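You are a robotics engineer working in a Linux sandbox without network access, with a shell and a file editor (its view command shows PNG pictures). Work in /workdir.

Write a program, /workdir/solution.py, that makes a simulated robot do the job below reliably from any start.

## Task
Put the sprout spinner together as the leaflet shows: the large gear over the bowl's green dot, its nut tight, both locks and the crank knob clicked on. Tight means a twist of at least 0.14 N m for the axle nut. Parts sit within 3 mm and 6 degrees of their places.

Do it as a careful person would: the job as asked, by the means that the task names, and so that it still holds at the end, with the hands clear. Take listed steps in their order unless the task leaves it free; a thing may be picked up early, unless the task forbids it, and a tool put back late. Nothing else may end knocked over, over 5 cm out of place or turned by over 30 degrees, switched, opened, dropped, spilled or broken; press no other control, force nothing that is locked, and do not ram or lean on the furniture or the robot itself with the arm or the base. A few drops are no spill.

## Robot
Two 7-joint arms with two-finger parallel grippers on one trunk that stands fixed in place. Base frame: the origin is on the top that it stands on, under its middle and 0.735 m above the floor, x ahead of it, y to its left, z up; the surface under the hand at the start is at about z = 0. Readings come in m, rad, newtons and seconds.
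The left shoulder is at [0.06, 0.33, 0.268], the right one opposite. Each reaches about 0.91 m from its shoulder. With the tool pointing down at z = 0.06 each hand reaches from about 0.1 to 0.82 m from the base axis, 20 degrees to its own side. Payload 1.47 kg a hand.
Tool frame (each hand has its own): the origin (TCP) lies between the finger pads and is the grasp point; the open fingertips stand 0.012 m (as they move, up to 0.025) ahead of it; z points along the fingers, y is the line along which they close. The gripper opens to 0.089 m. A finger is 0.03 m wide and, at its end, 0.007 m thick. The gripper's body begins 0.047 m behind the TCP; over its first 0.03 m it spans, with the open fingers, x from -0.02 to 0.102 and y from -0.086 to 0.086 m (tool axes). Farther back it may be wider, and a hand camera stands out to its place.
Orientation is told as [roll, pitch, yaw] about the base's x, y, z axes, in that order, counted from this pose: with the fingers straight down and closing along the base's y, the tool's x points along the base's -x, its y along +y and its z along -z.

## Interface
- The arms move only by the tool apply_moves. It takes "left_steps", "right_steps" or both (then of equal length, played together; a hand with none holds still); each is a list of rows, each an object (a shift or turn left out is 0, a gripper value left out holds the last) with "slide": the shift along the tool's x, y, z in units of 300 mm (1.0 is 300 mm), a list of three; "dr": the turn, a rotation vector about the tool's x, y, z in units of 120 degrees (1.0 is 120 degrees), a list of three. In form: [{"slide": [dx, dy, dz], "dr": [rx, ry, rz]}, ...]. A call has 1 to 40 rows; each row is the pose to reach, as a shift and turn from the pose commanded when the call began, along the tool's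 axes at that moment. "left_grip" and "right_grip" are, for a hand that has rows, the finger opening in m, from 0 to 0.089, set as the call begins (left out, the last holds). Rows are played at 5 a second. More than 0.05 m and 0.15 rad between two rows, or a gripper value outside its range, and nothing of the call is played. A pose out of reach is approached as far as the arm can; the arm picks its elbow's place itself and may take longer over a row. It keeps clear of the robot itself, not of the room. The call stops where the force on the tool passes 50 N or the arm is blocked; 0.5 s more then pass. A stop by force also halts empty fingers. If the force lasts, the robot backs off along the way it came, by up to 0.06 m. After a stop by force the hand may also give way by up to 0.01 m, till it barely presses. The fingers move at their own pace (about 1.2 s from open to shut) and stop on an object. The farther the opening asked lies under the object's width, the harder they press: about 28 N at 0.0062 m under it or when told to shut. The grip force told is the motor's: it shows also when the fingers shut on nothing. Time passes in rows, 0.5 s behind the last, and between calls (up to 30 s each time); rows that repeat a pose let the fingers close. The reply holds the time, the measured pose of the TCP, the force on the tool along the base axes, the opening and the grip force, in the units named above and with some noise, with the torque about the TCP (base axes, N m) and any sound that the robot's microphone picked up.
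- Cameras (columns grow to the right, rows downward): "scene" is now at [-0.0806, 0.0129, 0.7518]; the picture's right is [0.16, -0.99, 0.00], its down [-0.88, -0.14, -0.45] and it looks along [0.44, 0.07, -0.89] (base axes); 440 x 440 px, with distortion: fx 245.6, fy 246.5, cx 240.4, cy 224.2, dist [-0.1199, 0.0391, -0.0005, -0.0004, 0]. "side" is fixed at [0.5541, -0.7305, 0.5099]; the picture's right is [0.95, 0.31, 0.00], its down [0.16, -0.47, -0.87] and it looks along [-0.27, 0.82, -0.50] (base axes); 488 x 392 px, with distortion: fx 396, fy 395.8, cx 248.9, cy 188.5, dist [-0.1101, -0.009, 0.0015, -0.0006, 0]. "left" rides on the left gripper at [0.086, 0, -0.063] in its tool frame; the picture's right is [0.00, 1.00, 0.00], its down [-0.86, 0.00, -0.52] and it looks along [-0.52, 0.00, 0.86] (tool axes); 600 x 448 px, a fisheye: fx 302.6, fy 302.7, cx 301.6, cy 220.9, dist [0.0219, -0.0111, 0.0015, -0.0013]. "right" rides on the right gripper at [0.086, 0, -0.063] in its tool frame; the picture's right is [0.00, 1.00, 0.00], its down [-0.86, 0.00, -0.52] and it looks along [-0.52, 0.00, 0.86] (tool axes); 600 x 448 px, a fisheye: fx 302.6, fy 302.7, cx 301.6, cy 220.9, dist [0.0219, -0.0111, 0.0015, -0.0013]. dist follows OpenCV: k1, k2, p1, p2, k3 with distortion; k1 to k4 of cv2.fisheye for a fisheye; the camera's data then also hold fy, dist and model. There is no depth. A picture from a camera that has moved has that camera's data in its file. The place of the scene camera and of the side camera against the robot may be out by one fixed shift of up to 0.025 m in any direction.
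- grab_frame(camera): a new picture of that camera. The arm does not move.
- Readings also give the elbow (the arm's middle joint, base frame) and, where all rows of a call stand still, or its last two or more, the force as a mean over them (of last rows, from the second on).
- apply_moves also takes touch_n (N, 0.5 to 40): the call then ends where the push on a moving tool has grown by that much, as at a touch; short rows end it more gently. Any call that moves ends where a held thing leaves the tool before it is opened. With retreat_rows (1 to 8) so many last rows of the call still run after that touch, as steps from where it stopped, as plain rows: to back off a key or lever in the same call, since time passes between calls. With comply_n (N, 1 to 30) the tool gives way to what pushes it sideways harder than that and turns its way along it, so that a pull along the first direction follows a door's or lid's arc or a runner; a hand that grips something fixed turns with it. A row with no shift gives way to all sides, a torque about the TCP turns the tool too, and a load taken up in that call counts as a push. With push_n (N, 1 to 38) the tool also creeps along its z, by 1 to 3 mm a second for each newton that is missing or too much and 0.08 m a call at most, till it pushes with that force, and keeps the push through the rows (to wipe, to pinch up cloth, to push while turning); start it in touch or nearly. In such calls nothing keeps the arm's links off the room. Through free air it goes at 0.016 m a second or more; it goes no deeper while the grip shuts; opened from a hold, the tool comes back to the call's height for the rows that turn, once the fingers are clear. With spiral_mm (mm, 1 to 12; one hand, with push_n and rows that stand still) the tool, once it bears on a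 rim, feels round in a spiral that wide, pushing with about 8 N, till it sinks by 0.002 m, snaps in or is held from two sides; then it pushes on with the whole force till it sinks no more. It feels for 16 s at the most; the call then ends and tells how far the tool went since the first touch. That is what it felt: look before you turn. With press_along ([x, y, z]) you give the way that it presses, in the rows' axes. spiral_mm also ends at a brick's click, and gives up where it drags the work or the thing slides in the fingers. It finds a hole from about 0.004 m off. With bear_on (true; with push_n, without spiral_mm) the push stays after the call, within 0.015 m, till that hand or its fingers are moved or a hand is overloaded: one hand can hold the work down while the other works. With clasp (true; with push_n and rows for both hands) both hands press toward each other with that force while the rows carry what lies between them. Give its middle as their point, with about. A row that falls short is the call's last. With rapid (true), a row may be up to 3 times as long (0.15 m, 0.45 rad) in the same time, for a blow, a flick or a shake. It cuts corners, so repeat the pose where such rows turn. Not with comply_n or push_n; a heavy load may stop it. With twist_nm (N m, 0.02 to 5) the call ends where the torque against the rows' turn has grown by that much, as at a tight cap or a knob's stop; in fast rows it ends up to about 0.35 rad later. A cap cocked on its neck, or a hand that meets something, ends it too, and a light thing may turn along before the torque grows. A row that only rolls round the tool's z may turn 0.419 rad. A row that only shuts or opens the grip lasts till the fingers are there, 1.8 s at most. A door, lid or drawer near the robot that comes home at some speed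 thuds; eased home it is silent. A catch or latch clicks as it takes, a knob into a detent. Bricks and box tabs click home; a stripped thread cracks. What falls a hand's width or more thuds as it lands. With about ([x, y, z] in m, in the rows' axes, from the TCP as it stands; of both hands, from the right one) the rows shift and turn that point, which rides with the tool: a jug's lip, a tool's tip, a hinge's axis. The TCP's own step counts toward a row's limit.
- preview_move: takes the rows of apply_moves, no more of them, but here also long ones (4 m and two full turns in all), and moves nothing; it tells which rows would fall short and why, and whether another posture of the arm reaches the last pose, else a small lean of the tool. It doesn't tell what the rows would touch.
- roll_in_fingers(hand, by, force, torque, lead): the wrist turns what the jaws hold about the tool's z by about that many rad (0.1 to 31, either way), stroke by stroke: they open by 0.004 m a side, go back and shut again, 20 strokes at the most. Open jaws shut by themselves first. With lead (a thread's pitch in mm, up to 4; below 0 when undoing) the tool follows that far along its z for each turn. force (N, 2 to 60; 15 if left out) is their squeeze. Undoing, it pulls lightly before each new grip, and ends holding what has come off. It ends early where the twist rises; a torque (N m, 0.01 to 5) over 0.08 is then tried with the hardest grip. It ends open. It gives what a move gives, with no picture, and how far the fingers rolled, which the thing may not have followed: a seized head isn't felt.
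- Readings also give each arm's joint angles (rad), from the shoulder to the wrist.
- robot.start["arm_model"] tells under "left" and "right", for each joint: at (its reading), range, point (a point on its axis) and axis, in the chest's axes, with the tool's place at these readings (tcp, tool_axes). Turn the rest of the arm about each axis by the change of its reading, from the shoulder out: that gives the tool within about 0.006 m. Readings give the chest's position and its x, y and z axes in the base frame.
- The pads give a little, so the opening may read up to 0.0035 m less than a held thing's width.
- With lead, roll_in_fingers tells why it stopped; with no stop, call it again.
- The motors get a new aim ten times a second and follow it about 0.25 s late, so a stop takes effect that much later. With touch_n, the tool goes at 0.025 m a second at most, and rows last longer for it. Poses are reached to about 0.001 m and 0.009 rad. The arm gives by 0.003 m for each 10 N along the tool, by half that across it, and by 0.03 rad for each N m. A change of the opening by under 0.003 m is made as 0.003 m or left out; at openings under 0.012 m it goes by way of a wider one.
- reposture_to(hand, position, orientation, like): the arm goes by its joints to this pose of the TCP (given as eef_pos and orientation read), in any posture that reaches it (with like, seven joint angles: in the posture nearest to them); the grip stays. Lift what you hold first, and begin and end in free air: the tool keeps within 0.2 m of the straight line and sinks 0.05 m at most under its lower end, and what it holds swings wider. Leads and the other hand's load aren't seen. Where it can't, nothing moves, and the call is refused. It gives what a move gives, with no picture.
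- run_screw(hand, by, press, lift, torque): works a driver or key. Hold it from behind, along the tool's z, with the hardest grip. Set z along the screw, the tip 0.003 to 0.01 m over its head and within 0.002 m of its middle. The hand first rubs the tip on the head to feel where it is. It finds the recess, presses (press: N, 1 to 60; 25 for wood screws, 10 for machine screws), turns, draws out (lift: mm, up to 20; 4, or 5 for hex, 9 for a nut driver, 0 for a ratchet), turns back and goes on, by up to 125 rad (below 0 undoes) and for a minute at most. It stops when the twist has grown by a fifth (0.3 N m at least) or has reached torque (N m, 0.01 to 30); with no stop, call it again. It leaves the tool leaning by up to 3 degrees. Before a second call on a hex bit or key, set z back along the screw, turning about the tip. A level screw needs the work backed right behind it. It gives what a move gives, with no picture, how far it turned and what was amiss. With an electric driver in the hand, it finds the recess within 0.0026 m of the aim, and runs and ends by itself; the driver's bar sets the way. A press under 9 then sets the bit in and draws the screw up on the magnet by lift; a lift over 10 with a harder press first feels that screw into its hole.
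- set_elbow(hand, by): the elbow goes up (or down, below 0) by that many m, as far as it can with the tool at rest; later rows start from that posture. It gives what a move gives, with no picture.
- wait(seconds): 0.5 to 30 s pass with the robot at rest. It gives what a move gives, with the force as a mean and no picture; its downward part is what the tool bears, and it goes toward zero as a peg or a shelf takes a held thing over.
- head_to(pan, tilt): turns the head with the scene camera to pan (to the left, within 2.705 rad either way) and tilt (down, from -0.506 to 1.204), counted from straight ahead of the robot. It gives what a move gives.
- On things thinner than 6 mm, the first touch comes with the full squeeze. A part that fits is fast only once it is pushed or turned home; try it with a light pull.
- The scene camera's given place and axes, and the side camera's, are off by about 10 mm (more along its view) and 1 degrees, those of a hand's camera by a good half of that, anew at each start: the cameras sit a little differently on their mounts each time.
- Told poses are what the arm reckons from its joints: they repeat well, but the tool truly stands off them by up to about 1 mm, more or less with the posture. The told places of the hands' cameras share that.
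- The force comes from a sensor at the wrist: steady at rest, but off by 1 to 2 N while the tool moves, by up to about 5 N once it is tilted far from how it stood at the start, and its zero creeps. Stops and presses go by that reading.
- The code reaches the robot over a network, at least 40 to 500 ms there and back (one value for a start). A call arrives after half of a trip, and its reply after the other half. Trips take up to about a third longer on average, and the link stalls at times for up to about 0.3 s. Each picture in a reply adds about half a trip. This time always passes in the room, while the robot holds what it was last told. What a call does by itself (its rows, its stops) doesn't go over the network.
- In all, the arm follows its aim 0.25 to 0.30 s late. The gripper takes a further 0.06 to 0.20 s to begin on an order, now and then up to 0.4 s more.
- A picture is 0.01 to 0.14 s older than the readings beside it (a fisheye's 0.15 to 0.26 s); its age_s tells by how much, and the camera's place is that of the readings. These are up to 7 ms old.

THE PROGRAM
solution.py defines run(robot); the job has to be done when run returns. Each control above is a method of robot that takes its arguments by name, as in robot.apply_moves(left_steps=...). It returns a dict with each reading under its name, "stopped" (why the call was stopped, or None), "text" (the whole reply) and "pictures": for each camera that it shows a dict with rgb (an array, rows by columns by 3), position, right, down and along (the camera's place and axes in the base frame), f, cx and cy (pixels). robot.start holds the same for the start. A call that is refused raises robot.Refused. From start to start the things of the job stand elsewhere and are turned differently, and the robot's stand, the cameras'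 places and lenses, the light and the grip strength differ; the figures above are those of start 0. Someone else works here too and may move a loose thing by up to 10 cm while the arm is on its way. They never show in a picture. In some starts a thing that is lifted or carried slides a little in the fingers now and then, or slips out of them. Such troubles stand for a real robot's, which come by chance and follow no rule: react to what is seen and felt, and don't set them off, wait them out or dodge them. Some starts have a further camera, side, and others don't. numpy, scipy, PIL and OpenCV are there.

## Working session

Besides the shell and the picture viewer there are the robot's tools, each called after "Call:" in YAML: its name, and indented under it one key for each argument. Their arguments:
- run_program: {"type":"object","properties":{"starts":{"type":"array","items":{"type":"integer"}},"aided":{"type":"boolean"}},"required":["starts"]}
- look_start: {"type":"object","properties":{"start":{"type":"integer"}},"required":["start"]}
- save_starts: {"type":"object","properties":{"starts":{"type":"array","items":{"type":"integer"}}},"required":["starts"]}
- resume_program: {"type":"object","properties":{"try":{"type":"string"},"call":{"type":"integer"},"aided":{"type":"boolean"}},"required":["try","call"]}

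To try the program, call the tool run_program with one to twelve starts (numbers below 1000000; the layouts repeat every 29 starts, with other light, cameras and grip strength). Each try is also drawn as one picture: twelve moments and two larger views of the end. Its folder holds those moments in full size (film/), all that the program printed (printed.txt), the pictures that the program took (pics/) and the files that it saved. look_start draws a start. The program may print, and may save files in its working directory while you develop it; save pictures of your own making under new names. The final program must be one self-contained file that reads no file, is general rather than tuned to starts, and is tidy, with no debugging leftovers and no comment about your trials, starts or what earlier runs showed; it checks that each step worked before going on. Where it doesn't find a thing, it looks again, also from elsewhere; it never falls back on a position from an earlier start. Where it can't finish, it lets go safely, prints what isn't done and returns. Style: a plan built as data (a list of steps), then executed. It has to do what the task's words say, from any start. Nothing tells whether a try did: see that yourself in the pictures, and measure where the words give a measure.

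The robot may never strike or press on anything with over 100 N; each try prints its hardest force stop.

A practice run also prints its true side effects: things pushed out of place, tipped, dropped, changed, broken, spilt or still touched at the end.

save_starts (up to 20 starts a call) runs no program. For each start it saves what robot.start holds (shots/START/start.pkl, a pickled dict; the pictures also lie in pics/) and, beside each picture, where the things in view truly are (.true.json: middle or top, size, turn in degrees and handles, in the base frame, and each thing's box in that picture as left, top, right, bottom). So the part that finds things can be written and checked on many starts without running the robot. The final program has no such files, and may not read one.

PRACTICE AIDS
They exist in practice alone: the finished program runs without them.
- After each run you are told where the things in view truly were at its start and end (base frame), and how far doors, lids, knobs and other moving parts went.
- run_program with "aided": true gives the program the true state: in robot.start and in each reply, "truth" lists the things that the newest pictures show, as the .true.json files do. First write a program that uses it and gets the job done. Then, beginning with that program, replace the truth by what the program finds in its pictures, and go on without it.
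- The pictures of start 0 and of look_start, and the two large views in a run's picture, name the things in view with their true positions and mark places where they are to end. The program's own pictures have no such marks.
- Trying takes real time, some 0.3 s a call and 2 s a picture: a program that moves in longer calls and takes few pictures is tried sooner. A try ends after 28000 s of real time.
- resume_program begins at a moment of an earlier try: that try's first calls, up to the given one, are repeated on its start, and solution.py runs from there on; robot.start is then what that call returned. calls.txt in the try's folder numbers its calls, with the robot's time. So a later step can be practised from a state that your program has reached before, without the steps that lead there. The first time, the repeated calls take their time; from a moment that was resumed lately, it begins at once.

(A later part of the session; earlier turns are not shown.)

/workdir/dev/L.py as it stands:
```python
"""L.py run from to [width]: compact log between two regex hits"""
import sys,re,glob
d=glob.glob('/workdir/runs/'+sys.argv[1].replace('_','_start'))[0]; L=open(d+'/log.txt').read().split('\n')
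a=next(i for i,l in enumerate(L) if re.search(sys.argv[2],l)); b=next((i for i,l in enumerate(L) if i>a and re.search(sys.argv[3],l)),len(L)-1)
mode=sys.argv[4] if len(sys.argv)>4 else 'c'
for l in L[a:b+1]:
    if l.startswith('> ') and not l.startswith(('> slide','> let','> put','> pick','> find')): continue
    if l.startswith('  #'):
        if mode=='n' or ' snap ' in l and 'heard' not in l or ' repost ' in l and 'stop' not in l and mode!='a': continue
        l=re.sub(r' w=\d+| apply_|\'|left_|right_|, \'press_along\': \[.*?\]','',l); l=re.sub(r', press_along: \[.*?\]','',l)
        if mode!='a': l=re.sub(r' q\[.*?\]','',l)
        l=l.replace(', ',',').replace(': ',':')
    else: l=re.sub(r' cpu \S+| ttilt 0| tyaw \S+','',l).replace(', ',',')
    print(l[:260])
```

```bash
cd /workdir; cat dev/src/50_fitting.py dev/src/55_finding.py
```

```text
# ---------------------------------------------------------------- fitting shapes to pictures

PROFILE_STEP = 0.5
VIEW_PLAY, BLUR_PIXELS = 0.5 * MM, 0.5
COARSE, FINE = (10, 7, 5), (3, 2, 2, 1.5)


def solid_outline(solid, eye):
    """Points on a solid's outline as seen from the eye, and the stretch of outline that each stands for."""
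    rims, outs = solid.rims
    facing = dot(outs + Z * (solid.r[0] - solid.r[1]) / (solid.z[1] - solid.z[0]), eye - rims[0])
    points, stretches = [], []
    for rim, end_shows in zip(rims, (eye[2] < rims[0, 0, 2], eye[2] > rims[1, 0, 2])):
        on_outline = (facing > 0) != end_shows
        points.append(rim[on_outline])
        stretches.append((np.roll(rim, -1, 0) - np.roll(rim, 1, 0))[on_outline] / 2)
    count = math.ceil(math.sqrt(solid.z[1] - solid.z[0]))
    for i in np.flatnonzero((facing > 0) != np.roll(facing > 0, 1)):
        low, high = rims[:, i] + (rims[:, i - 1] - rims[:, i]) * facing[i] / (facing[i] - facing[i - 1])
        points.append(low + (high - low) * (np.arange(count)[:, None] + 0.5) / count)
        stretches.append(np.tile((high - low) / count, (count, 1)))
    return np.concatenate(points), np.concatenate(stretches)


class Edges:
    """Where a part at a given pose should show edges in a view, and where the picture has them.

    A wide search takes only the outline. A narrow one adds the rings, with real teeth in place of a gear's outline.
    """

    def __init__(self, kind, T, view, reach):
        eye = carry(inverse(T), view.eye)
        rings = [ring for ring in kind.rings if reach <= 4 and (
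            not ring.teeth or reach <= 3 and unit(eye - ring.centre)[2] * (1 if ring.z else -1) > 0.45)]
        solids = kind.solids[any(ring.teeth for ring in rings):]
        pieces = [(*solid_outline(s, eye), s.rims[0].mean((0, 1)), True) for s in solids]
        pieces += [(*ring.outline, ring.centre, False) for ring in rings]
        points, stretches = (np.concatenate([piece[i] for piece in pieces]) for i in (0, 1))
        centres, outer = (np.repeat([piece[i] for piece in pieces], [len(piece[0]) for piece in pieces], 0) for i in (2, 3))
        uv, ahead, inside = view.project(carry(T, np.stack([points, points + 0.01 * stretches, centres])))
        normal = unit((ahead - uv)[:, ::-1] * [1, -1])
        normal *= np.where(dot(normal, uv - inside) < 0, -1, 1)[:, None]
        shows = sample(view.silhouette(kind.solids, T), uv + 2 * normal) == 0
        shows[~outer] = kind.shows(points[~outer], eye)
        keep = shows & (sample(view.seen, uv) > 0.99)
        self.view, self.points = view, carry(T, points[keep])
        self.uv, self.normal, self.outer = uv[keep], normal[keep], outer[keep]
        self.pixels, self.expected = 100 * length(ahead - uv)[keep], 100 * length(ahead - uv)[shows].sum()
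        self.teeth = bool(kind.teeth)
        self.colour = view.colour(kind.colour, round(4 * MM * view.scale(place_of(T))) * self.teeth)

    def evidence(self, contrast, step):
        """How much like the part's edge it is, if the picture has this contrast and its colour ends this much."""
        sharp = contrast / (contrast + 0.12)
        return np.where(self.outer[:, None], 0.8 * step if self.teeth else sharp * (0.35 + 0.9 * np.maximum(step, -0.3)), sharp)

    def slid(self, shifts, blur):
        """The evidence for all edges together, within `blur` pixels, after each of these shifts in the picture."""
        inner, outer = (self.uv[:, None] + side * blur * self.normal[:, None] + shifts for side in (-1, 1))
        a, b = sample(self.view.smooth, inner), sample(self.view.smooth, outer)
        contrast = length(a - b) / ((a + b).mean(-1) + 60)
        return self.pixels @ self.evidence(contrast, sample(self.colour, inner) - sample(self.colour, outer))

    def search(self, reach):
        along = np.arange(-reach - 3, reach + 3.01, PROFILE_STEP)
        uv = self.uv[:, None] + along[:, None] * self.normal[:, None]
        aside = self.normal[:, None, ::-1] * [1, -1]
        rgb = sum(sample(self.view.smooth, uv + k * aside) for k in (-1.2, 0, 1.2)) / 3
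        slope = length(rgb[:, 7:-5] - rgb[:, 5:-7]) / (rgb.mean((1, 2))[:, None] + 30)
        step = -ndimage.gaussian_filter1d(sample(self.colour, uv), 3, axis=1, order=1)[:, 6:-6] * 8
        signal = np.where(self.outer[:, None] & self.teeth, step, slope)
        evidence = self.evidence(slope, step) * (signal >= ndimage.maximum_filter1d(signal, 3, axis=1))
        along, rows = along[6:-6], np.arange(len(uv))
        best = np.clip(np.argmax(evidence * np.exp(-0.5 * (along / reach) ** 2), 1), 1, len(along) - 2)
        before, peak, after = (signal[rows, best + k] for k in (-1, 0, 1))
        between = np.clip(0.5 * (after - before) / np.maximum(2 * peak - before - after, 1e-6), -1, 1)
        self.offset = along[best] + PROFILE_STEP * between
        self.strength = np.maximum(evidence[rows, best], 0)
        self.match = self.strength * np.exp(-0.5 * (self.offset / 1.2) ** 2)

    def gradient(self):
        """Pixels that each edge point moves outward for each metre that it moves along the base axes."""
        moved = self.view.project(self.points + 1e-5 * np.eye(3)[:, None])
        return dot(moved - self.uv, self.normal).T / 1e-5


@dataclass
class Fit:
    pose: np.ndarray
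    quality: float = 0.0
    share_seen: float = 0.0


def slack(across, up=0.0, tilt=0.0, yaw=0.0):
    """How far a guess may be off, in millimetres and degrees."""
    return np.array([across * MM, across * MM, up * MM, tilt * DEG, tilt * DEG, yaw * DEG]) + 1e-6


def fit(kind, guess, views, leeway, reaches=COARSE + FINE, axes=np.eye(3), camera=None):
    """Moves a part from the guess, within a leeway along and about `axes`, till its edges lie on those in the views.

    `reaches` are the pixels searched in each round. A `camera`, if given, has its mount fitted too. Each of several
    views may see the part shifted a little, since the arms stand slightly off their told poses, and blur may make it
    look a little larger or smaller.
    """
    pivot, count = carry(guess, kind.middle), len(views)
    play = VIEW_PLAY * (0.4 if camera else 1) if count > 1 else 1e-6
    spreads = np.r_[leeway, [4 * MM] * 3, [0.01] * 3, [play] * 3 * count, BLUR_PIXELS]
    prior = block_diag(axes, axes, np.eye(len(spreads) - 6)) / spreads
    prior = prior @ prior.T
    state, result = np.r_[np.zeros(6), untwist(camera.mount) if camera else np.zeros(6), np.zeros(3 * count + 1)], Fit(guess)
    for reach in reaches:
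        edges = [Edges(kind, shift(own) @ result.pose, view, reach) for view, own in zip(views, state[12:-1].reshape(-1, 3))]
        found = [e for e in edges if len(e.points)]
        if not found:
            return Fit(guess)
        jacobian = []
        for e in found:
            e.search(reach)
            g, lens = e.gradient(), e.view.frame[:3, :3]
            part = np.c_[g, np.cross(e.points - carry(result.pose, kind.middle), g)]
            mount = -np.c_[g @ lens, np.cross(e.points - e.view.eye, g) @ lens] * (e.view.camera is camera)
            jacobian.append(np.column_stack([part, mount, *(g * (other is e) for other in edges), e.outer]))
        jacobian = np.concatenate(jacobian)
        offset, strength, pixels, match = (np.concatenate([getattr(e, name) for e in found])
                                           for name in ('offset', 'strength', 'pixels', 'match'))
        change = np.zeros(len(state))
        for spread in (reach, reach / 2.5, reach / 5):
            weight = strength ** 2 * pixels / 3 / (1 + ((offset - jacobian @ change) / spread) ** 2)
            change = np.linalg.solve(jacobian.T * weight @ jacobian + prior, jacobian.T * weight @ offset - prior @ state)
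        state[:-1] += change[:-1]
        if camera:
            camera.mount = twist(state[6:12])
        result = Fit(about(pivot, twist(state[:6])) @ guess, match @ pixels / pixels.sum(),
                     pixels.sum() / sum(e.expected for e in edges))
    return result


def scan(kind, guesses, views, step, reach=4):
    """Slides each guess over the table, by up to eight steps, and gives the pose whose edges suit the pictures best."""
    offsets = step * np.array([(x, y, 0) for x in range(-8, 9) for y in range(-8, 9) if math.hypot(x, y) <= 8])
    best = Fit(guesses[0])
    for T in guesses:
        middle, evidence, pixels = carry(T, kind.middle), np.zeros(len(offsets)), 1
        for view in views:
            edges = Edges(kind, T, view, reach)
            if len(edges.points):
                shifts = view.project(middle + offsets) - view.project(middle)
                evidence += edges.slid(shifts, max(0.8 * step * view.scale(middle), 1))
                pixels += edges.pixels.sum()
        if evidence.max() / pixels > best.quality:
            best = Fit(shift(offsets[evidence.argmax()]) @ T, evidence.max() / pixels)
    return best.pose


def spot_evidence(view, colour, centre, radius):
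    """How much a spot stands out from most of what lies round it, the more so if it is a gap in the given colour."""
    rings = view.project(centre) + np.array([0.35, 1.9])[:, None, None] * heading(circle(12))[:, :2] * radius * view.scale(centre)
    (inner, outer), (gap, around) = sample(view.smooth, rings), sample(view.colour(colour), rings)
    contrast = np.percentile(length(np.log((inner.mean(0) + 20) / (outer + 20))), 35)
    return view.sees(centre)[0] * (contrast + (1 - gap.mean()) * np.percentile(around, 35))


def mark_evidence(kind, T, views):
    """The turns of a part that look alike but for its marks, and how well the marks show for each."""
    options = T @ spin(Z, circle(kind.teeth or 2))
    return options, np.array([sum(spot_evidence(view, kind.colour, carry(option, mark[:3]), mark[3])
                                  for view in views for mark in np.array(kind.marks) * MM) for option in options])


def turned_to_ears(kind, T, views):
    angles = circle(180)
    points = carry(T, 0.093 * heading(angles) + Z * kind.rings[0].z * MM)
    colour = sum(sample(view.colour(kind.colour) * view.seen, view.project(points)) for view in views)
    colour = ndimage.gaussian_filter1d(colour, 2, mode='wrap')
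    return T @ spin(Z, angles[np.argmax(colour * np.roll(colour, 90))])
# ---------------------------------------------------------------- finding parts

SEARCH_CELL = 0.004
BOARD_TOP = 0.01


def search_grid(low, high, z):
    xs, ys = (np.arange(a, b, SEARCH_CELL) for a, b in zip(low[:2], high[:2]))
    return np.stack(np.broadcast_arrays(xs[:, None], ys, z), -1)


def disk_mean(image, inner, outer):
    """The mean of a map on the search grid over a ring round each cell."""
    steps = np.arange(-math.ceil(outer / SEARCH_CELL), math.ceil(outer / SEARCH_CELL) + 1) * SEARCH_CELL
    radii = np.hypot(steps[:, None], steps)
    kernel = ((radii >= inner) & (radii <= outer)).astype(np.float32)
    return cv2.filter2D(image, -1, kernel / kernel.sum(), borderType=cv2.BORDER_CONSTANT)


def sightings(kind, views, low, high, height=None):
    """Places that show a patch of the part's colour and size on bare table, as (likeness, place), the best first."""
    grid = search_grid(low, high, height or (0.015 if kind.height < 0.05 else 0.8 * kind.height))
    outside = kind.extent + 3 * MM if kind.small else kind.radius + 0.01
    total, weights = 0, 0
    for view in views:
        uv = view.project(grid)
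        visible = sample(view.seen, uv)
        own, bare = (sample(view.colour(name), uv) * visible for name in (kind.colour, 'bare'))
        seen, seen_around = disk_mean(visible, 0, 0.85 * kind.radius), disk_mean(visible, outside, outside + 0.012) + 1e-3
        inside = disk_mean(own, 0, 0.85 * kind.radius) / np.maximum(seen, 0.5)
        own, bare = (disk_mean(share, outside, outside + 0.012) / seen_around for share in (own, bare))
        weight = seen * (0.4 / length(grid - view.eye)) ** 4
        total += weight * inside * (1 - own) * (0.15 + 0.85 * bare ** 2)
        weights += weight
    likeness = ndimage.gaussian_filter(total / (weights + 0.05), 0.7)
    peaks = (likeness == ndimage.maximum_filter(likeness, round(2 * kind.extent / SEARCH_CELL))) & (likeness > 0.03)
    return sorted(zip(likeness[peaks], grid[peaks]), key=lambda sighting: -sighting[0])


def find_boards(views, low, high):
    grid = search_grid(low, high, BOARD_TOP)
    total, weights = 0, 0
    for view in views:
        uv = view.project(grid)
        board, wood, seen = (sample(image, uv) for image in (view.colour('board'), view.colour('wood'), view.seen))
        weight = seen * (0.4 / length(grid - view.eye)) ** 4
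        total, weights = total + weight * board, weights + weight * np.maximum(wood + board, 0.6)
    patches = cv2.morphologyEx(np.uint8(total / (weights + 0.02) > 0.5), cv2.MORPH_OPEN, disk(2))
    boards = []
    for outline in cv2.findContours(cv2.morphologyEx(patches, cv2.MORPH_CLOSE, disk(8)), cv2.RETR_EXTERNAL,
                                    cv2.CHAIN_APPROX_SIMPLE)[0]:
        if cv2.contourArea(outline) * SEARCH_CELL ** 2 > 0.02:
            centre, size, angle = cv2.minAreaRect(outline[..., ::-1].copy())
            shape = rod(0, BOARD_TOP / MM, 0.5, core=tuple((np.array(size) + 1) * SEARCH_CELL / MM / 2))
            boards.append(Thing(Kind('board', 'board', (shape,)),
                                pose(turn(Z, angle * DEG), np.r_[low[:2] + np.array(centre) * SEARCH_CELL, 0])))
    return boards


def board_distance(boards, places):
    """How far places lie outside the nearest board; less than zero on one."""
    distance = np.full(np.shape(places)[:-1], np.inf)
    for board in boards:
        shape = board.kind.solids[0]
        beyond = abs(carry(inverse(board.pose), places)[..., :2]) - np.array(shape.core) * MM
        distance = np.minimum(distance, length(np.maximum(beyond, 0)) + np.minimum(beyond.max(-1), 0))
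    return distance


def ground_at(boards, places):
    return BOARD_TOP * (board_distance(boards, places) < 0)


def resting_pose(kind, R, place, ground):
    """The part, turned by R, with its middle over the place and its lowest point on the ground."""
    T = pose(R, place - R @ kind.middle)
    return shift(Z * (ground - Thing(kind, T).bottom)) @ T


def attitude(tilt, azimuth):
    return turn(Z, azimuth) @ turn(Y, tilt)


def implausibility(kind, T, boards):
    """From 0 to 1: how far a pose is from lying on the table, on a board, or over the edge of one."""
    skin = carry(T, kind.skin[:, :3])
    outside = board_distance(boards, skin)
    sunk = (BOARD_TOP * (outside < -4 * MM) - skin[:, 2]).max()
    afloat = (skin[:, 2] - BOARD_TOP * (outside < 4 * MM)).min()
    leaning = abs(tilt_of(T) / DEG - np.array([0, 180, *kind.lying])).min()
    propped = math.asin(BOARD_TOP / kind.extent) / DEG * (abs(outside).min() < 4 * MM)
    return max(ramp(sunk, 1 * MM, 3.5 * MM), ramp(afloat, 1.5 * MM, 7 * MM), 0.7 * ramp(leaning - propped, 8, 20))


def coverage(kind, T, view):
    """The share of a part's outline that is filled with its colour."""
    shape = view.silhouette(kind.solids, T) * view.seen
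    return (view.colour(kind.colour) * shape).sum() / (shape.sum() + 30)


def refine(kind, T, views, leeway, rough=True):
    """A close fit from a rough or a near one, with the part turned the right way about its axis."""
    if kind.eared and rough:
        T = turned_to_ears(kind, T, views)
    if kind is not LARGE_GEAR:
        T = fit(kind, T, views, leeway, (8, 6, 4) if rough and not kind.small else (4, 4)).pose
    if kind.teeth:
        T = scan(kind, T @ spin(Z, circle(5) / kind.teeth), views, 0.8 * MM, 3)
    found = fit(kind, T, views, leeway, (3, *FINE))
    if kind.marks:
        options, evidence = mark_evidence(kind, found.pose, views)
        found.pose = options[evidence.argmax()]
    found.quality *= 0.5 + 0.5 * ramp(max(coverage(kind, found.pose, view) for view in views), 0.2, 0.6)
    found.quality *= ramp(found.share_seen, 0.1, 0.6)
    return found


def rough_poses(kind, place, views, boards):
    """The likeliest poses of a part near a place, for each way in which it might lie, and whether it leans."""
    step = (1.2 if kind.small else 2.5) * MM

    def best(tilts, azimuths, ground):
        return scan(kind, [resting_pose(kind, attitude(tilt * DEG, azimuth), place, ground)
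                           for tilt in tilts for azimuth in azimuths], views, step)

    if kind is BOWL:
        yield best([0], [0], 0), False
        return
    by_edge = abs(board_distance(boards, place)) < kind.extent + 0.012
    for ground in (0, BOARD_TOP) if by_edge else (ground_at(boards, place),):
        level = [best([tilt], [0], ground) for tilt in (0, 180)]
        for tilt in kind.lying:
            lying = best([tilt], circle(24), ground)
            level += [lying, best([tilt], [angle_about(Z, -X, axis_of(lying))], ground)]
        yield from itertools.product(level, (False, True))
    if by_edge and kind.small:
        yield from ((best(tilts, circle(12), 0), True) for tilts in ((25, 45), (135, 155), (75,), (105,)))
    elif by_edge:
        away = circle(24)[np.argmax(board_distance(boards, place + 0.01 * heading(circle(24))))]
        yield from ((best([math.degrees(BOARD_TOP / (span * kind.radius))], [away], 0), True) for span in (1.1, 1.7))


def recognise(kind, place, views, boards):
    """The best fit of a part near a place. Its quality also counts how well the part would be supported."""
    fits = []
    for guess, leaning in rough_poses(kind, place, views, boards):
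        fits.append(refine(kind, guess, views, slack(3, 3 * leaning, 10 * leaning, 10)))
        fits[-1].quality *= (1 - 0.12 * leaning) * (1 - 0.4 * implausibility(kind, fits[-1].pose, boards))
    return max(fits, key=lambda found: found.quality)


def recognise_aloft(kind, centre, views):
    """The best fit of a part that may lie in any way in or on the spinner, from two views or more."""
    seen = [sighting for height in np.arange(0.04, 0.135, 0.006)
            for sighting in sightings(kind, views, centre - 0.12, centre + 0.12, height)[:1]]
    places = [place for _, place in sorted(seen, key=lambda sighting: -sighting[0])[:2 if kind.small else 8:1 if kind.small else 3]]
    tilts = [0, 45, 135, 180, *kind.lying] if kind.small else [0, 12, 25, 40]
    guesses = [scan(kind, [shift(place) @ pose(attitude(tilt * DEG, azimuth)) @ shift(-kind.middle)
                           for azimuth in circle(16 if tilt % 180 else 1)], views, (1.2 if kind.small else 2.5) * MM)
               for place in places for tilt in tilts]
    return max([refine(kind, guess, views, slack(3, 5, 12, 10)) for guess in guesses] + [Fit(pose())],
               key=lambda found: found.quality)


def hole_evidence(kind, T, views):
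    """Above zero where the ends in view show the bore at the part's foot, below zero where at its top."""
    evidence = 0
    for view, (end, outward) in itertools.product(views, ((0, -1), (kind.height, 1))):
        facing = outward * unit(carry(inverse(T), view.eye) - end * Z)[2]
        rings = [carry(T, end * Z + radius * heading(circle(16))) for radius in (1.5 * MM, 3 * MM, 6.3 * MM)]
        if facing > 0.45 and view.sees(rings[2]).all():
            light = np.log(sample(view.smooth, view.project(np.array(rings)))[..., 0] + 8)
            darker = np.median(light[2]) - np.percentile(light[:2], 30)
            evidence -= outward * facing * np.clip(darker / 0.25 - 1, -1, 1)
    return evidence
```

```bash
cd /workdir; python dev/U.py 024_13 3 | cut -c1-700; python dev/U.py 024_14 11 | cut -c1-700;  python dev/U.py 024_23 3 9 | cut -c1-900; for r in 13 14 23 6; do echo "== $r"; grep -B7 -m1 "slipped out" runs/024_start$r/log.txt | cut -c1-250; done
```

```text
bask 13 110s L(-0.6 -0.3 -0.7) L a15 u-4 d3.5 t11 !!the basket slipped out of the fingers L(-2.0 -0.3 -1.8) L a15 u-4 d3.5 t11 H.65/.64(-0.4 -0.1 -0.9) S!.00/.00(-0.7 0.4 -0.5) FIND_SPIN H.66/.64(-0.0 -0.0 -0.7) S!.00/.00(-0.5 -0.1 -0.5) on -0.5[0.8 -0.5] I.51(-0.6 -0.3 -1.0)
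knob 14 121s P112.9/113.0 L(-0.2 -0.4 -0.5) R a-45 u-9 d3.0 t45 thud@? ~ the knob slipped out of the fingers !!the knob slipped out of the fingers P112.8/113.0 L(-0.1 -0.4 -0.0) R a15 u10 d11.5 t15 H.17/.39(0.7 -1.3 0.1) S.71/.66(-0.5 0.5 -0.3) on -0.6[0.5 -0.1] snap@17
bask 23 207s L(-0.5 -0.4 -1.4) R a-30 u11 d5.0 t20 H.19/.22(2.4 0.3 9.7) S.54/.58(-1.0 0.3 -0.2) SPIRAL NOT 9.9[2.6 -2.6] H.37/.39(1.3 1.3 9.3) S.49/.63(-0.0 -0.6 -0.2) SPIRAL NOT 9.3[-7.4 -12.0] !!the basket does not go onto its seat H.22/.30(-1.3 -1.5 -3.2) L(0.2 0.2 -0.0) L a7 u-1 d4.5 t8 H.58/.65(-0.8 0.5 -0.4) S!.11/.44(8.0 14.6 -0.5) FIND_SPIN H.60/.59(-0.1 1.5 -0.5) S.61/.42(-0.4 1.0 -0.4) on -0.6[0.5 0.3] I.47(-0.7 0.4 -0.8)
lgear 23 140s L(-1.1 0.5 -1.9) R a-38 u13 d1.0 t28 RELAY0 !!the large gear slipped out of the fingers L(-1.2 0.1 -1.5) R a-38 u13 d1.0 t29 RELAY0 H.33/.70(-1.5 1.3 -1.1) L(-0.3 0.2 -0.5) R a-15 u12 d1.5 t15 H.59/.28(-0.5 0.2 -0.9) S.89/.41(-0.1 -0.8 0.4) on -0.9[0.4 0.2] I.66(-0.5 -0.0 -1.2)
== 13
  #77 snap left pick_up
  #78 t=124.2 w=239 apply_ {'left_steps': 12, 'touch_n': 6} p[148.5, 139.2, 52.1] F[0.2, 0.0, 0.2] M[0.01, 0.01, 0.01] gap 29.3 q[1.17, -0.39, -0.02, 2.98, -0.04, 0.75, -2.78]
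  #79 t=126.4 w=242 apply_ {'left_steps': 8, 'touch_n': 6} p[148.1, 141.1, 39.8] F[0.3, 0.1, 0.0] M[-0.03, 0.02, 0.0] gap 29.3 q[1.16, -0.34, -0.02, 2.99, -0.04, 0.68, -2.79]
  #80 t=127.4 w=243 apply_ {'left_steps': 2} p[146.9, 141.7, 40.1] F[0.2, 0.0, 0.2] M[-0.01, 0.01, 0.03] gap 29.3 q[1.17, -0.35, -0.02, 3.0, -0.04, 0.69, -2.79]
  #81 t=128.4 w=244 apply_ {'left_steps': 2} p[148.2, 141.5, 40.1] F[0.1, 0.0, 0.1] M[-0.02, 0.01, 0.01] gap 29.3 q[1.16, -0.35, -0.02, 2.99, -0.04, 0.69, -2.78]
  #82 t=129.8 w=246 apply_ {'left_steps': 1, 'left_grip': 0.0} p[148.2, 141.5, 40.1] F[0.1, -0.1, 0.3] M[-0.02, 0.0, 0.02] gap 17.7 q[1.16, -0.35, -0.02, 2.99, -0.04, 0.69, -2.78]
  #83 t=131.7 w=250 apply_ {'left_steps': 12, 'touch_n': 12} p[148.4, 141.8, 70.7] F[0.9, 0.1, -0.1] M[0.0, 0.1, 0.03] gap 0.0 q[1.16, -0.48, -0.02, 2.97, -0.04, 0.85, -2.79] stopped in row 7 (left hand): the held thing left the tool; the commanded p
< pick_up TROUBLE the basket slipped out of the fingers
== 14
  #344 t=864.8 w=1507 apply_ {'right_steps': 2} p[112.0, -501.2, 31.9] F[-0.4, -0.3, 0.3] M[0.02, -0.01, 0.03] gap 30.8 q[-2.01, -0.19, -0.03, 3.06, 0.92, 0.94, -2.72]
  #345 t=866.1 w=1509 apply_ {'right_steps': 2} p[112.6, -499.9, 31.0] F[-0.3, -0.4, 0.4] M[0.03, 0.01, 0.04] gap 30.8 q[-2.0, -0.19, -0.02, 3.06, 0.92, 0.93, -2.71]
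  #346 t=867.9 w=1511 apply_ {'right_steps': 1, 'right_grip': 0.0} p[113.7, -500.5, 31.0] F[-0.2, -0.3, 0.5] M[-0.01, 0.02, 0.02] gap 18.8 q[-2.0, -0.19, -0.02, 3.06, 0.93, 0.92, -2.71]
  #347 t=871.5 w=1516 apply_ {'right_steps': 12, 'touch_n': 12} p[113.3, -499.4, 81.6] F[-0.3, -0.3, 0.4] M[0.01, 0.03, 0.02] gap 18.8 q[-2.25, -0.53, 0.17, 3.09, 0.8, 1.21, -2.53]
< pick_up cpu 0.1 q 0.60 seen 1.00 knob mid[132.7, -499.4, 60.1] tilt 90.1 yaw 174.3 ERR[-0.3, 0.6, 50.1] ttilt 90 tyaw 85.0
> carry_to right
  #348 t=874.4 w=1521 repost {'hand': 'right'} p[286.7, -479.1, 259.5] F[-0.6, -1.2, 2.6] M[0.05, -0.06, -0.02] gap 0.0 q[-0.76, -0.7, 0.01, 2.55, 0.21, 1.34, -1.78] heard: thud stopped (right hand): the held thing left the tool; the commanded pose i
< travel TROUBLE the knob slipped out of the fingers
== 23
  #420 snap right pick_up
  #421 t=824.7 w=1364 apply_ {'right_steps': 12, 'touch_n': 6} p[164.9, -396.2, 41.9] F[0.4, 0.5, 0.6] M[-0.11, 0.03, 0.04] gap 88.8 q[-0.78, -0.42, 0.03, 3.05, 0.16, 0.98, -0.12]
  #422 t=826.8 w=1365 apply_ {'right_steps': 7, 'touch_n': 6} p[162.9, -391.4, 31.7] F[0.1, 0.5, 0.6] M[-0.11, -0.02, 0.02] gap 88.8 q[-0.77, -0.39, 0.03, 3.08, 0.18, 0.92, -0.14]
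  #423 t=827.9 w=1366 apply_ {'right_steps': 2} p[161.8, -391.0, 30.6] F[0.2, 0.5, 0.4] M[-0.1, 0.02, 0.02] gap 88.8 q[-0.77, -0.39, 0.02, 3.08, 0.18, 0.92, -0.14]
  #424 t=829.1 w=1367 apply_ {'right_steps': 2} p[162.6, -391.2, 31.6] F[0.2, 0.5, 0.6] M[-0.1, 0.0, 0.02] gap 88.8 q[-0.77, -0.38, 0.03, 3.07, 0.18, 0.92, -0.14]
  #425 t=831.1 w=1369 apply_ {'right_steps': 1, 'right_grip': 0.0} p[162.8, -391.4, 31.8] F[0.2, 0.3, 0.9] M[-0.08, 0.01, 0.02] gap 74.4 q[-0.77, -0.38, 0.03, 3.07, 0.18, 0.92, -0.14]
  #426 t=833.5 w=1372 apply_ {'right_steps': 12, 'touch_n': 12} p[162.5, -391.6, 68.0] F[0.3, 0.6, 0.4] M[-0.11, 0.03, 0.03] gap 38.8 q[-0.78, -0.58, 0.02, 3.05, 0.15, 1.13, -0.11] stopped in row 9 (right hand): the held thing left the tool; the comm
< pick_up TROUBLE the large gear slipped out of the fingers
== 6
  #501 t=1138.1 w=1998 apply_ {'right_steps': 1, 'right_grip': 0.0} p[143.9, -405.5, 38.0] F[-0.2, 0.6, -0.3] M[-0.03, 0.01, 0.05] gap 17.5 q[-0.78, -0.48, 0.01, 3.1, 0.03, 0.96, 1.79]
  #502 t=1141.2 w=2003 apply_ {'right_steps': 12, 'touch_n': 12} p[144.8, -406.4, 87.7] F[0.2, 0.1, -1.0] M[0.02, 0.08, 0.04] gap 17.5 q[-0.78, -0.7, 0.01, 3.04, 0.03, 1.25, 1.8]
< pick_up cpu 0.1 q 0.46 seen 1.00 knob mid[151.8, -389.3, 64.5] tilt 98.8 yaw -153.8 ERR[0.8, -1.3, 51.5] ttilt 104 tyaw 136.0
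> put_down right
> carry_to right
  #503 t=1143.2 w=2007 repost {'hand': 'right'} p[145.7, -406.3, 330.3] F[-0.3, 0.3, -0.6] M[-0.03, -0.01, 0.03] gap 17.5 q[-0.79, -0.86, 0.01, 2.4, 0.02, 2.04, 1.81]
  #504 t=1147.3 w=2013 repost {'hand': 'right'} p[365.8, -423.7, 335.5] F[-0.1, 0.7, -2.8] M[-0.05, -0.02, 0.0] gap 0.0 q[-0.43, -0.62, -0.02, 2.32, 0.21, 1.37, -1.28] heard: thud stopped (right hand): the held thing left the tool; the commanded pose
< travel TROUBLE the knob slipped out of the fingers
```

```bash
cd /workdir; python dev/L.py 024_6 "STEP 11" "slipped out" c | grep -v "refine\|fit \|best_nearby\|crank\|^> " | cut -c1-200 | head -90
```

```text
   marks [0.6800000071525574,0.75,4.329999923706055]
   marks [0.6800000071525574,0.75,4.329999923706055]
< locate knob mid[150.2,-387.8,12.5] tilt 99.7 yaw -153.4 ERR[-0.8,0.2,-0.5] ttilt 104
< next_move right a135 u-10 d1.0 t36 RELAY90 [0.436,-0.436,0.019]
  #393 t=926.1 {steps:1,grip:0.031} p[187.8,-421.3,117.1] F[-0.2,0.1,-0.4] M[0.01,-0.02,0.01] gap 31.2
  #396 t=933.0 {steps:12,touch_n:6} p[160.3,-387.8,52.9] F[-0.6,-0.1,-0.3] M[0.01,-0.03,0.02] gap 31.2 right hand out of reach,approached as far as the arm can:row 10 (row 10:the arm would meet the ro
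  #397 t=934.2 {steps:12,touch_n:6} p[160.4,-387.8,53.1] F[-0.4,0.0,-0.2] M[0.0,-0.03,0.03] gap 31.2 right hand out of reach,approached as far as the arm can:row 2 (row 2:the arm would meet the robots
  #398 t=935.1 {steps:2} p[160.3,-387.8,53.0] F[-0.4,0.3,-0.2] M[-0.02,-0.02,0.04] gap 31.2 right hand out of reach,approached as far as the arm can:row 1 (row 1:the arm would meet the robots body; sh
  #399 t=936.1 {steps:2} p[160.3,-387.8,53.0] F[-0.4,0.4,-0.4] M[-0.04,-0.01,0.05] gap 31.2 right hand out of reach,approached as far as the arm can:row 1 (row 1:the arm would meet the robots body; sh
  #400 t=937.6 {steps:1,grip:0.0} p[160.4,-387.9,53.0] F[-0.7,0.1,-0.3] M[-0.02,-0.03,0.04] gap 0.0
< pick_up TROUBLE the fingers did not shut on the knob as they should
  #401 t=938.9 {steps:1,grip:0.012} p[160.4,-387.8,53.0] F[-0.4,0.1,-0.5] M[-0.03,0.02,0.03] gap 12.0
  #402 t=942.5 {steps:14,touch_n:12} p[194.9,-373.8,106.2] F[-0.6,0.0,-0.7] M[0.0,0.0,0.03] gap 12.0
  #403 t=944.4 {steps:1,grip:0.0888} p[194.9,-373.9,106.0] F[-0.5,0.3,-0.5] M[-0.04,-0.01,0.06] gap 88.8
   marks [0.7599999904632568,0.8399999737739563,4.550000190734863]
   marks [0.7599999904632568,0.8399999737739563,4.550000190734863]
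< locate knob mid[150.4,-387.7,13.2] tilt 99.6 yaw -153.1 ERR[-0.6,0.3,0.2] ttilt 104
< next_move left a150 u-11 d6.0 t51 RELAY90 [0.404,-0.404,0.019]
  #416 t=970.6 {steps:1,grip:0.031} p[422.9,119.7,359.7] F[-0.4,-0.1,0.2] M[-0.01,-0.07,-0.02] gap 31.2
  #420 t=977.5 {steps:12,touch_n:6} p[168.3,-374.0,54.7] F[-3.0,-2.0,0.7] M[0.2,-0.37,-0.04] gap 31.2 left hand out of reach,approached as far as the arm can:row 8 (row 8:the arm would meet the robots
  #421 t=978.7 {steps:19,touch_n:6} p[168.5,-373.9,54.6] F[-2.8,-1.8,0.6] M[0.17,-0.35,-0.02] gap 31.2 left hand out of reach,approached as far as the arm can:row 2 (row 2:the arm would meet the robot
  #422 t=979.6 {steps:2} p[168.5,-373.9,54.6] F[-3.0,-2.0,0.9] M[0.2,-0.39,-0.03] gap 31.2 left hand out of reach,approached as far as the arm can:row 1 (row 1:the arm would meet the robots body; shor
  #423 t=980.5 {steps:2} p[168.5,-373.9,54.6] F[-3.1,-2.0,0.8] M[0.21,-0.39,-0.04] gap 31.2 left hand out of reach,approached as far as the arm can:row 1 (row 1:the arm would meet the robots body; sho
  #424 t=982.1 {steps:1,grip:0.0} p[168.5,-374.0,54.6] F[-3.0,-2.0,0.4] M[0.18,-0.35,-0.03] gap 0.0
< pick_up TROUBLE the fingers did not shut on the knob as they should
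  #425 t=983.4 {steps:1,grip:0.012} p[168.5,-374.0,54.6] F[-3.0,-2.0,0.8] M[0.21,-0.38,-0.05] gap 12.0
  #426 t=987.2 {steps:15,touch_n:12} p[211.4,-348.4,95.7] F[-2.5,-2.1,0.8] M[0.21,-0.33,-0.09] gap 12.0
  #427 t=989.3 {steps:1,grip:0.0888} p[211.2,-348.5,95.5] F[-3.0,-2.5,0.8] M[0.25,-0.38,-0.1] gap 88.8
   marks [0.6399999856948853,0.7699999809265137,4.369999885559082]
   marks [0.6399999856948853,0.7699999809265137,4.369999885559082]
< locate knob mid[144.8,-392.5,23.0] tilt 149.6 yaw -152.4 ERR[-6.2,-4.5,10.0] ttilt 104
< next_move right a-105 u-9 d1.5 t50 RELAY90 [0.42,-0.442,0.019]
  #440 t=1021.2 {steps:1,grip:0.031} p[196.8,-406.1,116.7] F[0.2,0.3,-0.6] M[-0.04,0.06,0.02] gap 31.2
  #444 t=1029.3 {steps:12,touch_n:6} p[126.9,-419.1,48.5] F[0.5,-0.1,-0.9] M[0.08,-0.01,0.07] gap 31.2 right hand out of reach,approached as far as the arm can:row 10 (row 10:the arm would meet the ro
  #445 t=1030.4 {steps:11,touch_n:6} p[126.8,-419.2,48.5] F[0.8,-0.1,-0.7] M[0.07,0.03,0.1] gap 31.2 right hand out of reach,approached as far as the arm can:row 2 (row 2:the arm would meet the robots
  #446 t=1031.3 {steps:2} p[126.8,-419.2,48.5] F[0.7,-0.2,-0.9] M[0.1,0.01,0.1] gap 31.2 right hand out of reach,approached as far as the arm can:row 1 (row 1:the arm would meet the robots body; short
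  #447 t=1032.3 {steps:2} p[126.8,-419.2,48.5] F[0.5,0.0,-0.8] M[0.07,-0.01,0.06] gap 31.2 right hand out of reach,approached as far as the arm can:row 1 (row 1:the arm would meet the robots body; sho
  #448 t=1033.8 {steps:1,grip:0.0} p[126.8,-419.2,48.5] F[0.6,-0.1,-0.8] M[0.07,0.01,0.08] gap 0.0
< pick_up TROUBLE the fingers did not shut on the knob as they should
  #449 t=1035.2 {steps:1,grip:0.012} p[126.8,-419.2,48.5] F[0.5,0.2,-0.8] M[0.05,-0.01,0.05] gap 12.0
  #450 t=1038.9 {steps:15,touch_n:12} p[97.5,-458.5,90.5] F[0.6,0.7,-0.6] M[-0.03,0.01,0.02] gap 12.0
  #451 t=1041.1 {steps:1,grip:0.0888} p[97.5,-458.4,90.4] F[0.5,0.3,-0.8] M[0.02,-0.01,0.03] gap 88.8
< chart_table 
     bowl mid[340.6,-23.5,42.8] tilt 0.0 yaw -123.0 ERR[0.6,-0.5,-0.5]
     basket mid[340.6,-23.5,40.0] tilt 0.0 yaw -24.1 ERR[0.6,-0.5,0.0]
     lid mid[340.6,-23.5,100.1] tilt 0.0 yaw -122.5 ERR[0.6,-1.5,0.1]
     large gear mid[300.5,3.9,95.8] tilt 0.0 yaw -8.7 ERR[0.5,0.9,-1.7]
     drive disc mid[340.6,-23.5,74.0] tilt 0.0 yaw -101.5 ERR[0.6,-0.5,0.0]
     small gear mid[340.6,-23.5,99.5] tilt 0.0 yaw 174.0 ERR[0.6,-1.5,-0.5]
     lock mid[291.2,-101.1,100.5] tilt 0.0 yaw 133.0 ERR[0.2,-1.1,-0.5]
     lock mid[390.1,54.0,100.5] tilt 0.0 yaw -7.5 ERR[0.1,-1.0,-0.5]
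     nut mid[300.2,2.3,117.5] tilt 0.0 yaw -20.8 ERR[0.2,-0.7,-0.5]
     knob mid[147.1,-392.5,23.2] tilt 145.7 yaw -154.4 ERR[-3.9,-4.5,10.2] ttilt 104
   marks [0.9300000071525574,1.2699999809265137,5.110000133514404]
   marks [0.9300000071525574,1.2699999809265137,5.110000133514404]
< locate knob mid[151.0,-388.0,14.1] tilt 99.4 yaw -153.9 ERR[0.0,0.0,1.1] ttilt 104
< next_move right a-135 u9 d3.0 t36 RELAY90 [0.436,-0.436,0.019]
  #474 t=1090.6 {steps:1,grip:0.031} p[188.6,-420.5,117.8] F[-0.1,0.4,-0.7] M[-0.03,0.01,0.02] gap 30.7
  #477 t=1095.3 {steps:12,touch_n:6} p[159.9,-387.0,53.8] F[-0.4,0.7,-0.5] M[-0.09,0.0,0.09] gap 30.7 right hand out of reach,approached as far as the arm can:row 10 (row 10:the arm would meet the rob
  #478 t=1096.5 {steps:13,touch_n:6} p[160.2,-387.0,53.9] F[-0.5,0.6,-0.4] M[-0.08,-0.02,0.09] gap 30.7 right hand out of reach,approached as far as the arm can:row 2 (row 2:the arm would meet the rob
  #479 t=1097.4 {steps:2} p[160.2,-386.9,53.9] F[-0.3,0.5,-0.4] M[-0.07,0.0,0.07] gap 30.7 right hand out of reach,approached as far as the arm can:row 1 (row 1:the arm would meet the robots body; sho
  #480 t=1098.4 {steps:2} p[160.2,-386.9,53.9] F[-0.4,0.7,-0.3] M[-0.09,-0.01,0.09] gap 30.7 right hand out of reach,approached as far as the arm can:row 1 (row 1:the arm would meet the robots body; s
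  #481 t=1099.9 {steps:1,grip:0.0} p[160.2,-387.0,53.9] F[-0.3,0.7,-0.4] M[-0.1,0.02,0.09] gap 0.0
< pick_up TROUBLE the fingers did not shut on the knob as they should
  #482 t=1101.2 {steps:1,grip:0.012} p[160.2,-387.0,53.9] F[-0.4,0.7,-0.5] M[-0.09,0.0,0.08] gap 12.0
  #483 t=1104.8 {steps:14,touch_n:12} p[195.1,-373.6,106.6] F[-0.3,0.3,-0.7] M[-0.05,0.04,0.05] gap 12.0
  #484 t=1106.9 {steps:1,grip:0.0888} p[196.0,-373.5,106.2] F[-0.6,0.5,-0.4] M[-0.08,-0.03,0.07] gap 88.8
   marks [1.0199999809265137,1.149999976158142,4.579999923706055]
   marks [1.0199999809265137,1.149999976158142,4.579999923706055]
< locate knob mid[151.1,-388.1,14.6] tilt 98.6 yaw -154.2 ERR[0.1,-0.1,1.6] ttilt 104
< next_move right a105 u-7 d2.5 t25 RELAY90 [0.42,-0.442,0.019]
  #492 t=1123.8 {steps:1,grip:0.031} p[188.8,-421.3,117.0] F[-0.2,0.5,-0.5] M[-0.07,-0.01,0.03] gap 30.7
  #497 t=1132.8 {steps:12,touch_n:6} p[146.5,-408.7,44.3] F[-0.2,0.3,-0.7] M[0.0,0.0,0.03] gap 30.7
  #498 t=1134.7 {steps:7,touch_n:6} p[143.8,-405.5,38.0] F[-0.4,0.4,-0.6] M[-0.03,-0.03,0.03] gap 30.7 right hand out of reach,approached as far as the arm can:row 6 (row 6:the arm would meet the robo
  #499 t=1135.6 {steps:2} p[143.9,-405.5,38.0] F[-0.1,0.6,-0.4] M[-0.06,0.0,0.05] gap 30.7 right hand out of reach,approached as far as the arm can:row 1 (row 1:the arm would meet the robots body; sho
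  #500 t=1136.5 {steps:2} p[143.8,-405.5,38.0] F[-0.2,0.1,-0.5] M[0.01,0.0,0.03] gap 30.7 right hand out of reach,approached as far as the arm can:row 1 (row 1:the arm would meet the robots body; shor
  #501 t=1138.1 {steps:1,grip:0.0} p[143.9,-405.5,38.0] F[-0.2,0.6,-0.3] M[-0.03,0.01,0.05] gap 17.5
  #502 t=1141.2 {steps:12,touch_n:12} p[144.8,-406.4,87.7] F[0.2,0.1,-1.0] M[0.02,0.08,0.04] gap 17.5
< pick_up q 0.46 seen 1.00 knob mid[151.8,-389.3,64.5] tilt 98.8 yaw -153.8 ERR[0.8,-1.3,51.5] ttilt 104
  #504 t=1147.3 repost {hand:right} p[365.8,-423.7,335.5] F[-0.1,0.7,-2.8] M[-0.05,-0.02,0.0] gap 0.0 heard:thud stopped (right hand):the held thing left the tool; the commanded pose is now the measur
< travel TROUBLE the knob slipped out of the fingers
```

```bash
cd /workdir; cat dev/src/60_room.py; grep -h -o "out of reach.*" runs/02[2-4]_*/log.txt | sed 's/[0-9.-]\+/N/g' | sort | uniq -c | sort -rn | head -8 | cut -c1-330
```

```text
# ---------------------------------------------------------------- the room

CELL = 0.01
CORNER = np.array([-0.5, -1.2, 0])
GROUND = np.moveaxis(np.indices((140, 240, 1))[..., 0], 0, -1) * CELL + CORNER
WORK_STRIP = GROUND[(abs(GROUND[..., 0] - 0.3) < 0.2) & (abs(GROUND[..., 1]) < 0.7)]
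ROBOT_HALF_WIDTH = 0.465
TALLEST = 0.29
FAR = 0.08

FLANGE = Kind('flange', 'white', (rod(0, 14, 67),))
POLE = Kind('pole', 'black', (rod(0, 130, 50), rod(50, 130, 1, core=(110, 28)), rod(130, 800, 35, 120, at=(-20, 0))))
POLE_BALLS = np.array([(0, 0, z, 50) for z in range(10, 400, 40)] + [(x, 0, 90, 48) for x in (-90, -45, 45, 90)]) * MM


def cell_of(points):
    return (points - CORNER) / CELL


def bare_ground(view, things):
    """For each cell of the ground, whether the view has it in sight, and whether it shows table or a known thing."""
    known = sum(view.silhouette(thing.kind.solids + thing.kind.metal, thing.pose, 6) for thing in things) > 0
    uv = view.project(GROUND)
    seen = sample(view.seen, uv) > 0.99
    return seen, seen & (sample(np.maximum(view.colour('bare'), known), uv) > 0.4)


def main_patches(mask):
    patches, _ = ndimage.label(mask)
    sizes = np.bincount(patches.ravel())
    return mask & (sizes > 0.2 * sizes[1:].max(initial=0))[patches]


class Room:
    """What stands on and round the table besides the known things, carved out along the lines of sight to bare table.

    Walls are taken to rise wherever the table ends. The first chart is rough, and each later one adds to the last.
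    """

    def __init__(self, views, things, earlier=None):
        self.rough = earlier is None
        seen, bare = zip(*(bare_ground(view, things) for view in views))
        table = ndimage.binary_opening(ndimage.binary_closing(2 * np.sum(bare, 0) > np.sum(seen, 0)), iterations=2)
        self.table = main_patches(table & (GROUND[..., 0] > 0.05))
        if not self.table.any():
            raise Trouble('the table is not in view')
        raised = ndimage.binary_opening(~self.table & (GROUND[..., 0] > 0.14), np.ones((5, 5)))
        heights = TALLEST * ndimage.binary_dilation(raised, mask=~self.table, iterations=3)
        for view, mask in zip(views, bare):
            landings = (mask & self.table).astype(np.float32)
            for z in np.arange(0.02, min(TALLEST, view.eye[2] - 0.05), 0.02):
                landing = view.eye + (GROUND + z * Z - view.eye) * view.eye[2] / (view.eye[2] - z)
                heights = np.where(sample(landings, cell_of(landing)[..., 1::-1]) > 0.99, np.minimum(heights, z), heights)
        heights = ndimage.grey_closing(ndimage.grey_opening(heights, 2), 3)
        self.heights = np.where(self.within_walls(0.04 if self.rough else 0.01), heights, 1.0)
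        if earlier and not earlier.rough:
            self.table, self.heights = self.table | earlier.table, np.minimum(self.heights, earlier.heights)
        levels = np.arange(0, TALLEST + 0.2, CELL)
        self.field = (ndimage.distance_transform_edt(self.heights[..., None] <= levels) - 0.5) * CELL

    def within_walls(self, margin):
        x, y = GROUND[..., 0], GROUND[..., 1]
        hull = cv2.fillConvexPoly(np.zeros(x.shape, np.uint8), cv2.convexHull(np.int32(np.argwhere(self.table)[:, ::-1])), 1)
        hull[x[:, 0] < 0.35] = hull[abs(x[:, 0] - 0.25) < 0.1].any(0)
        return (cv2.erode(hull, disk(margin / CELL)) > 0) | (abs(y) < ROBOT_HALF_WIDTH) & (x < 0.5)

    def distance(self, points):
        return ndimage.map_coordinates(self.field, np.moveaxis(cell_of(points), -1, 0), order=1, mode='nearest')
     19 out of reach, approached as far as the arm can: row N (row N: the arm would meet the robot's body; short by N m and N rad)
```

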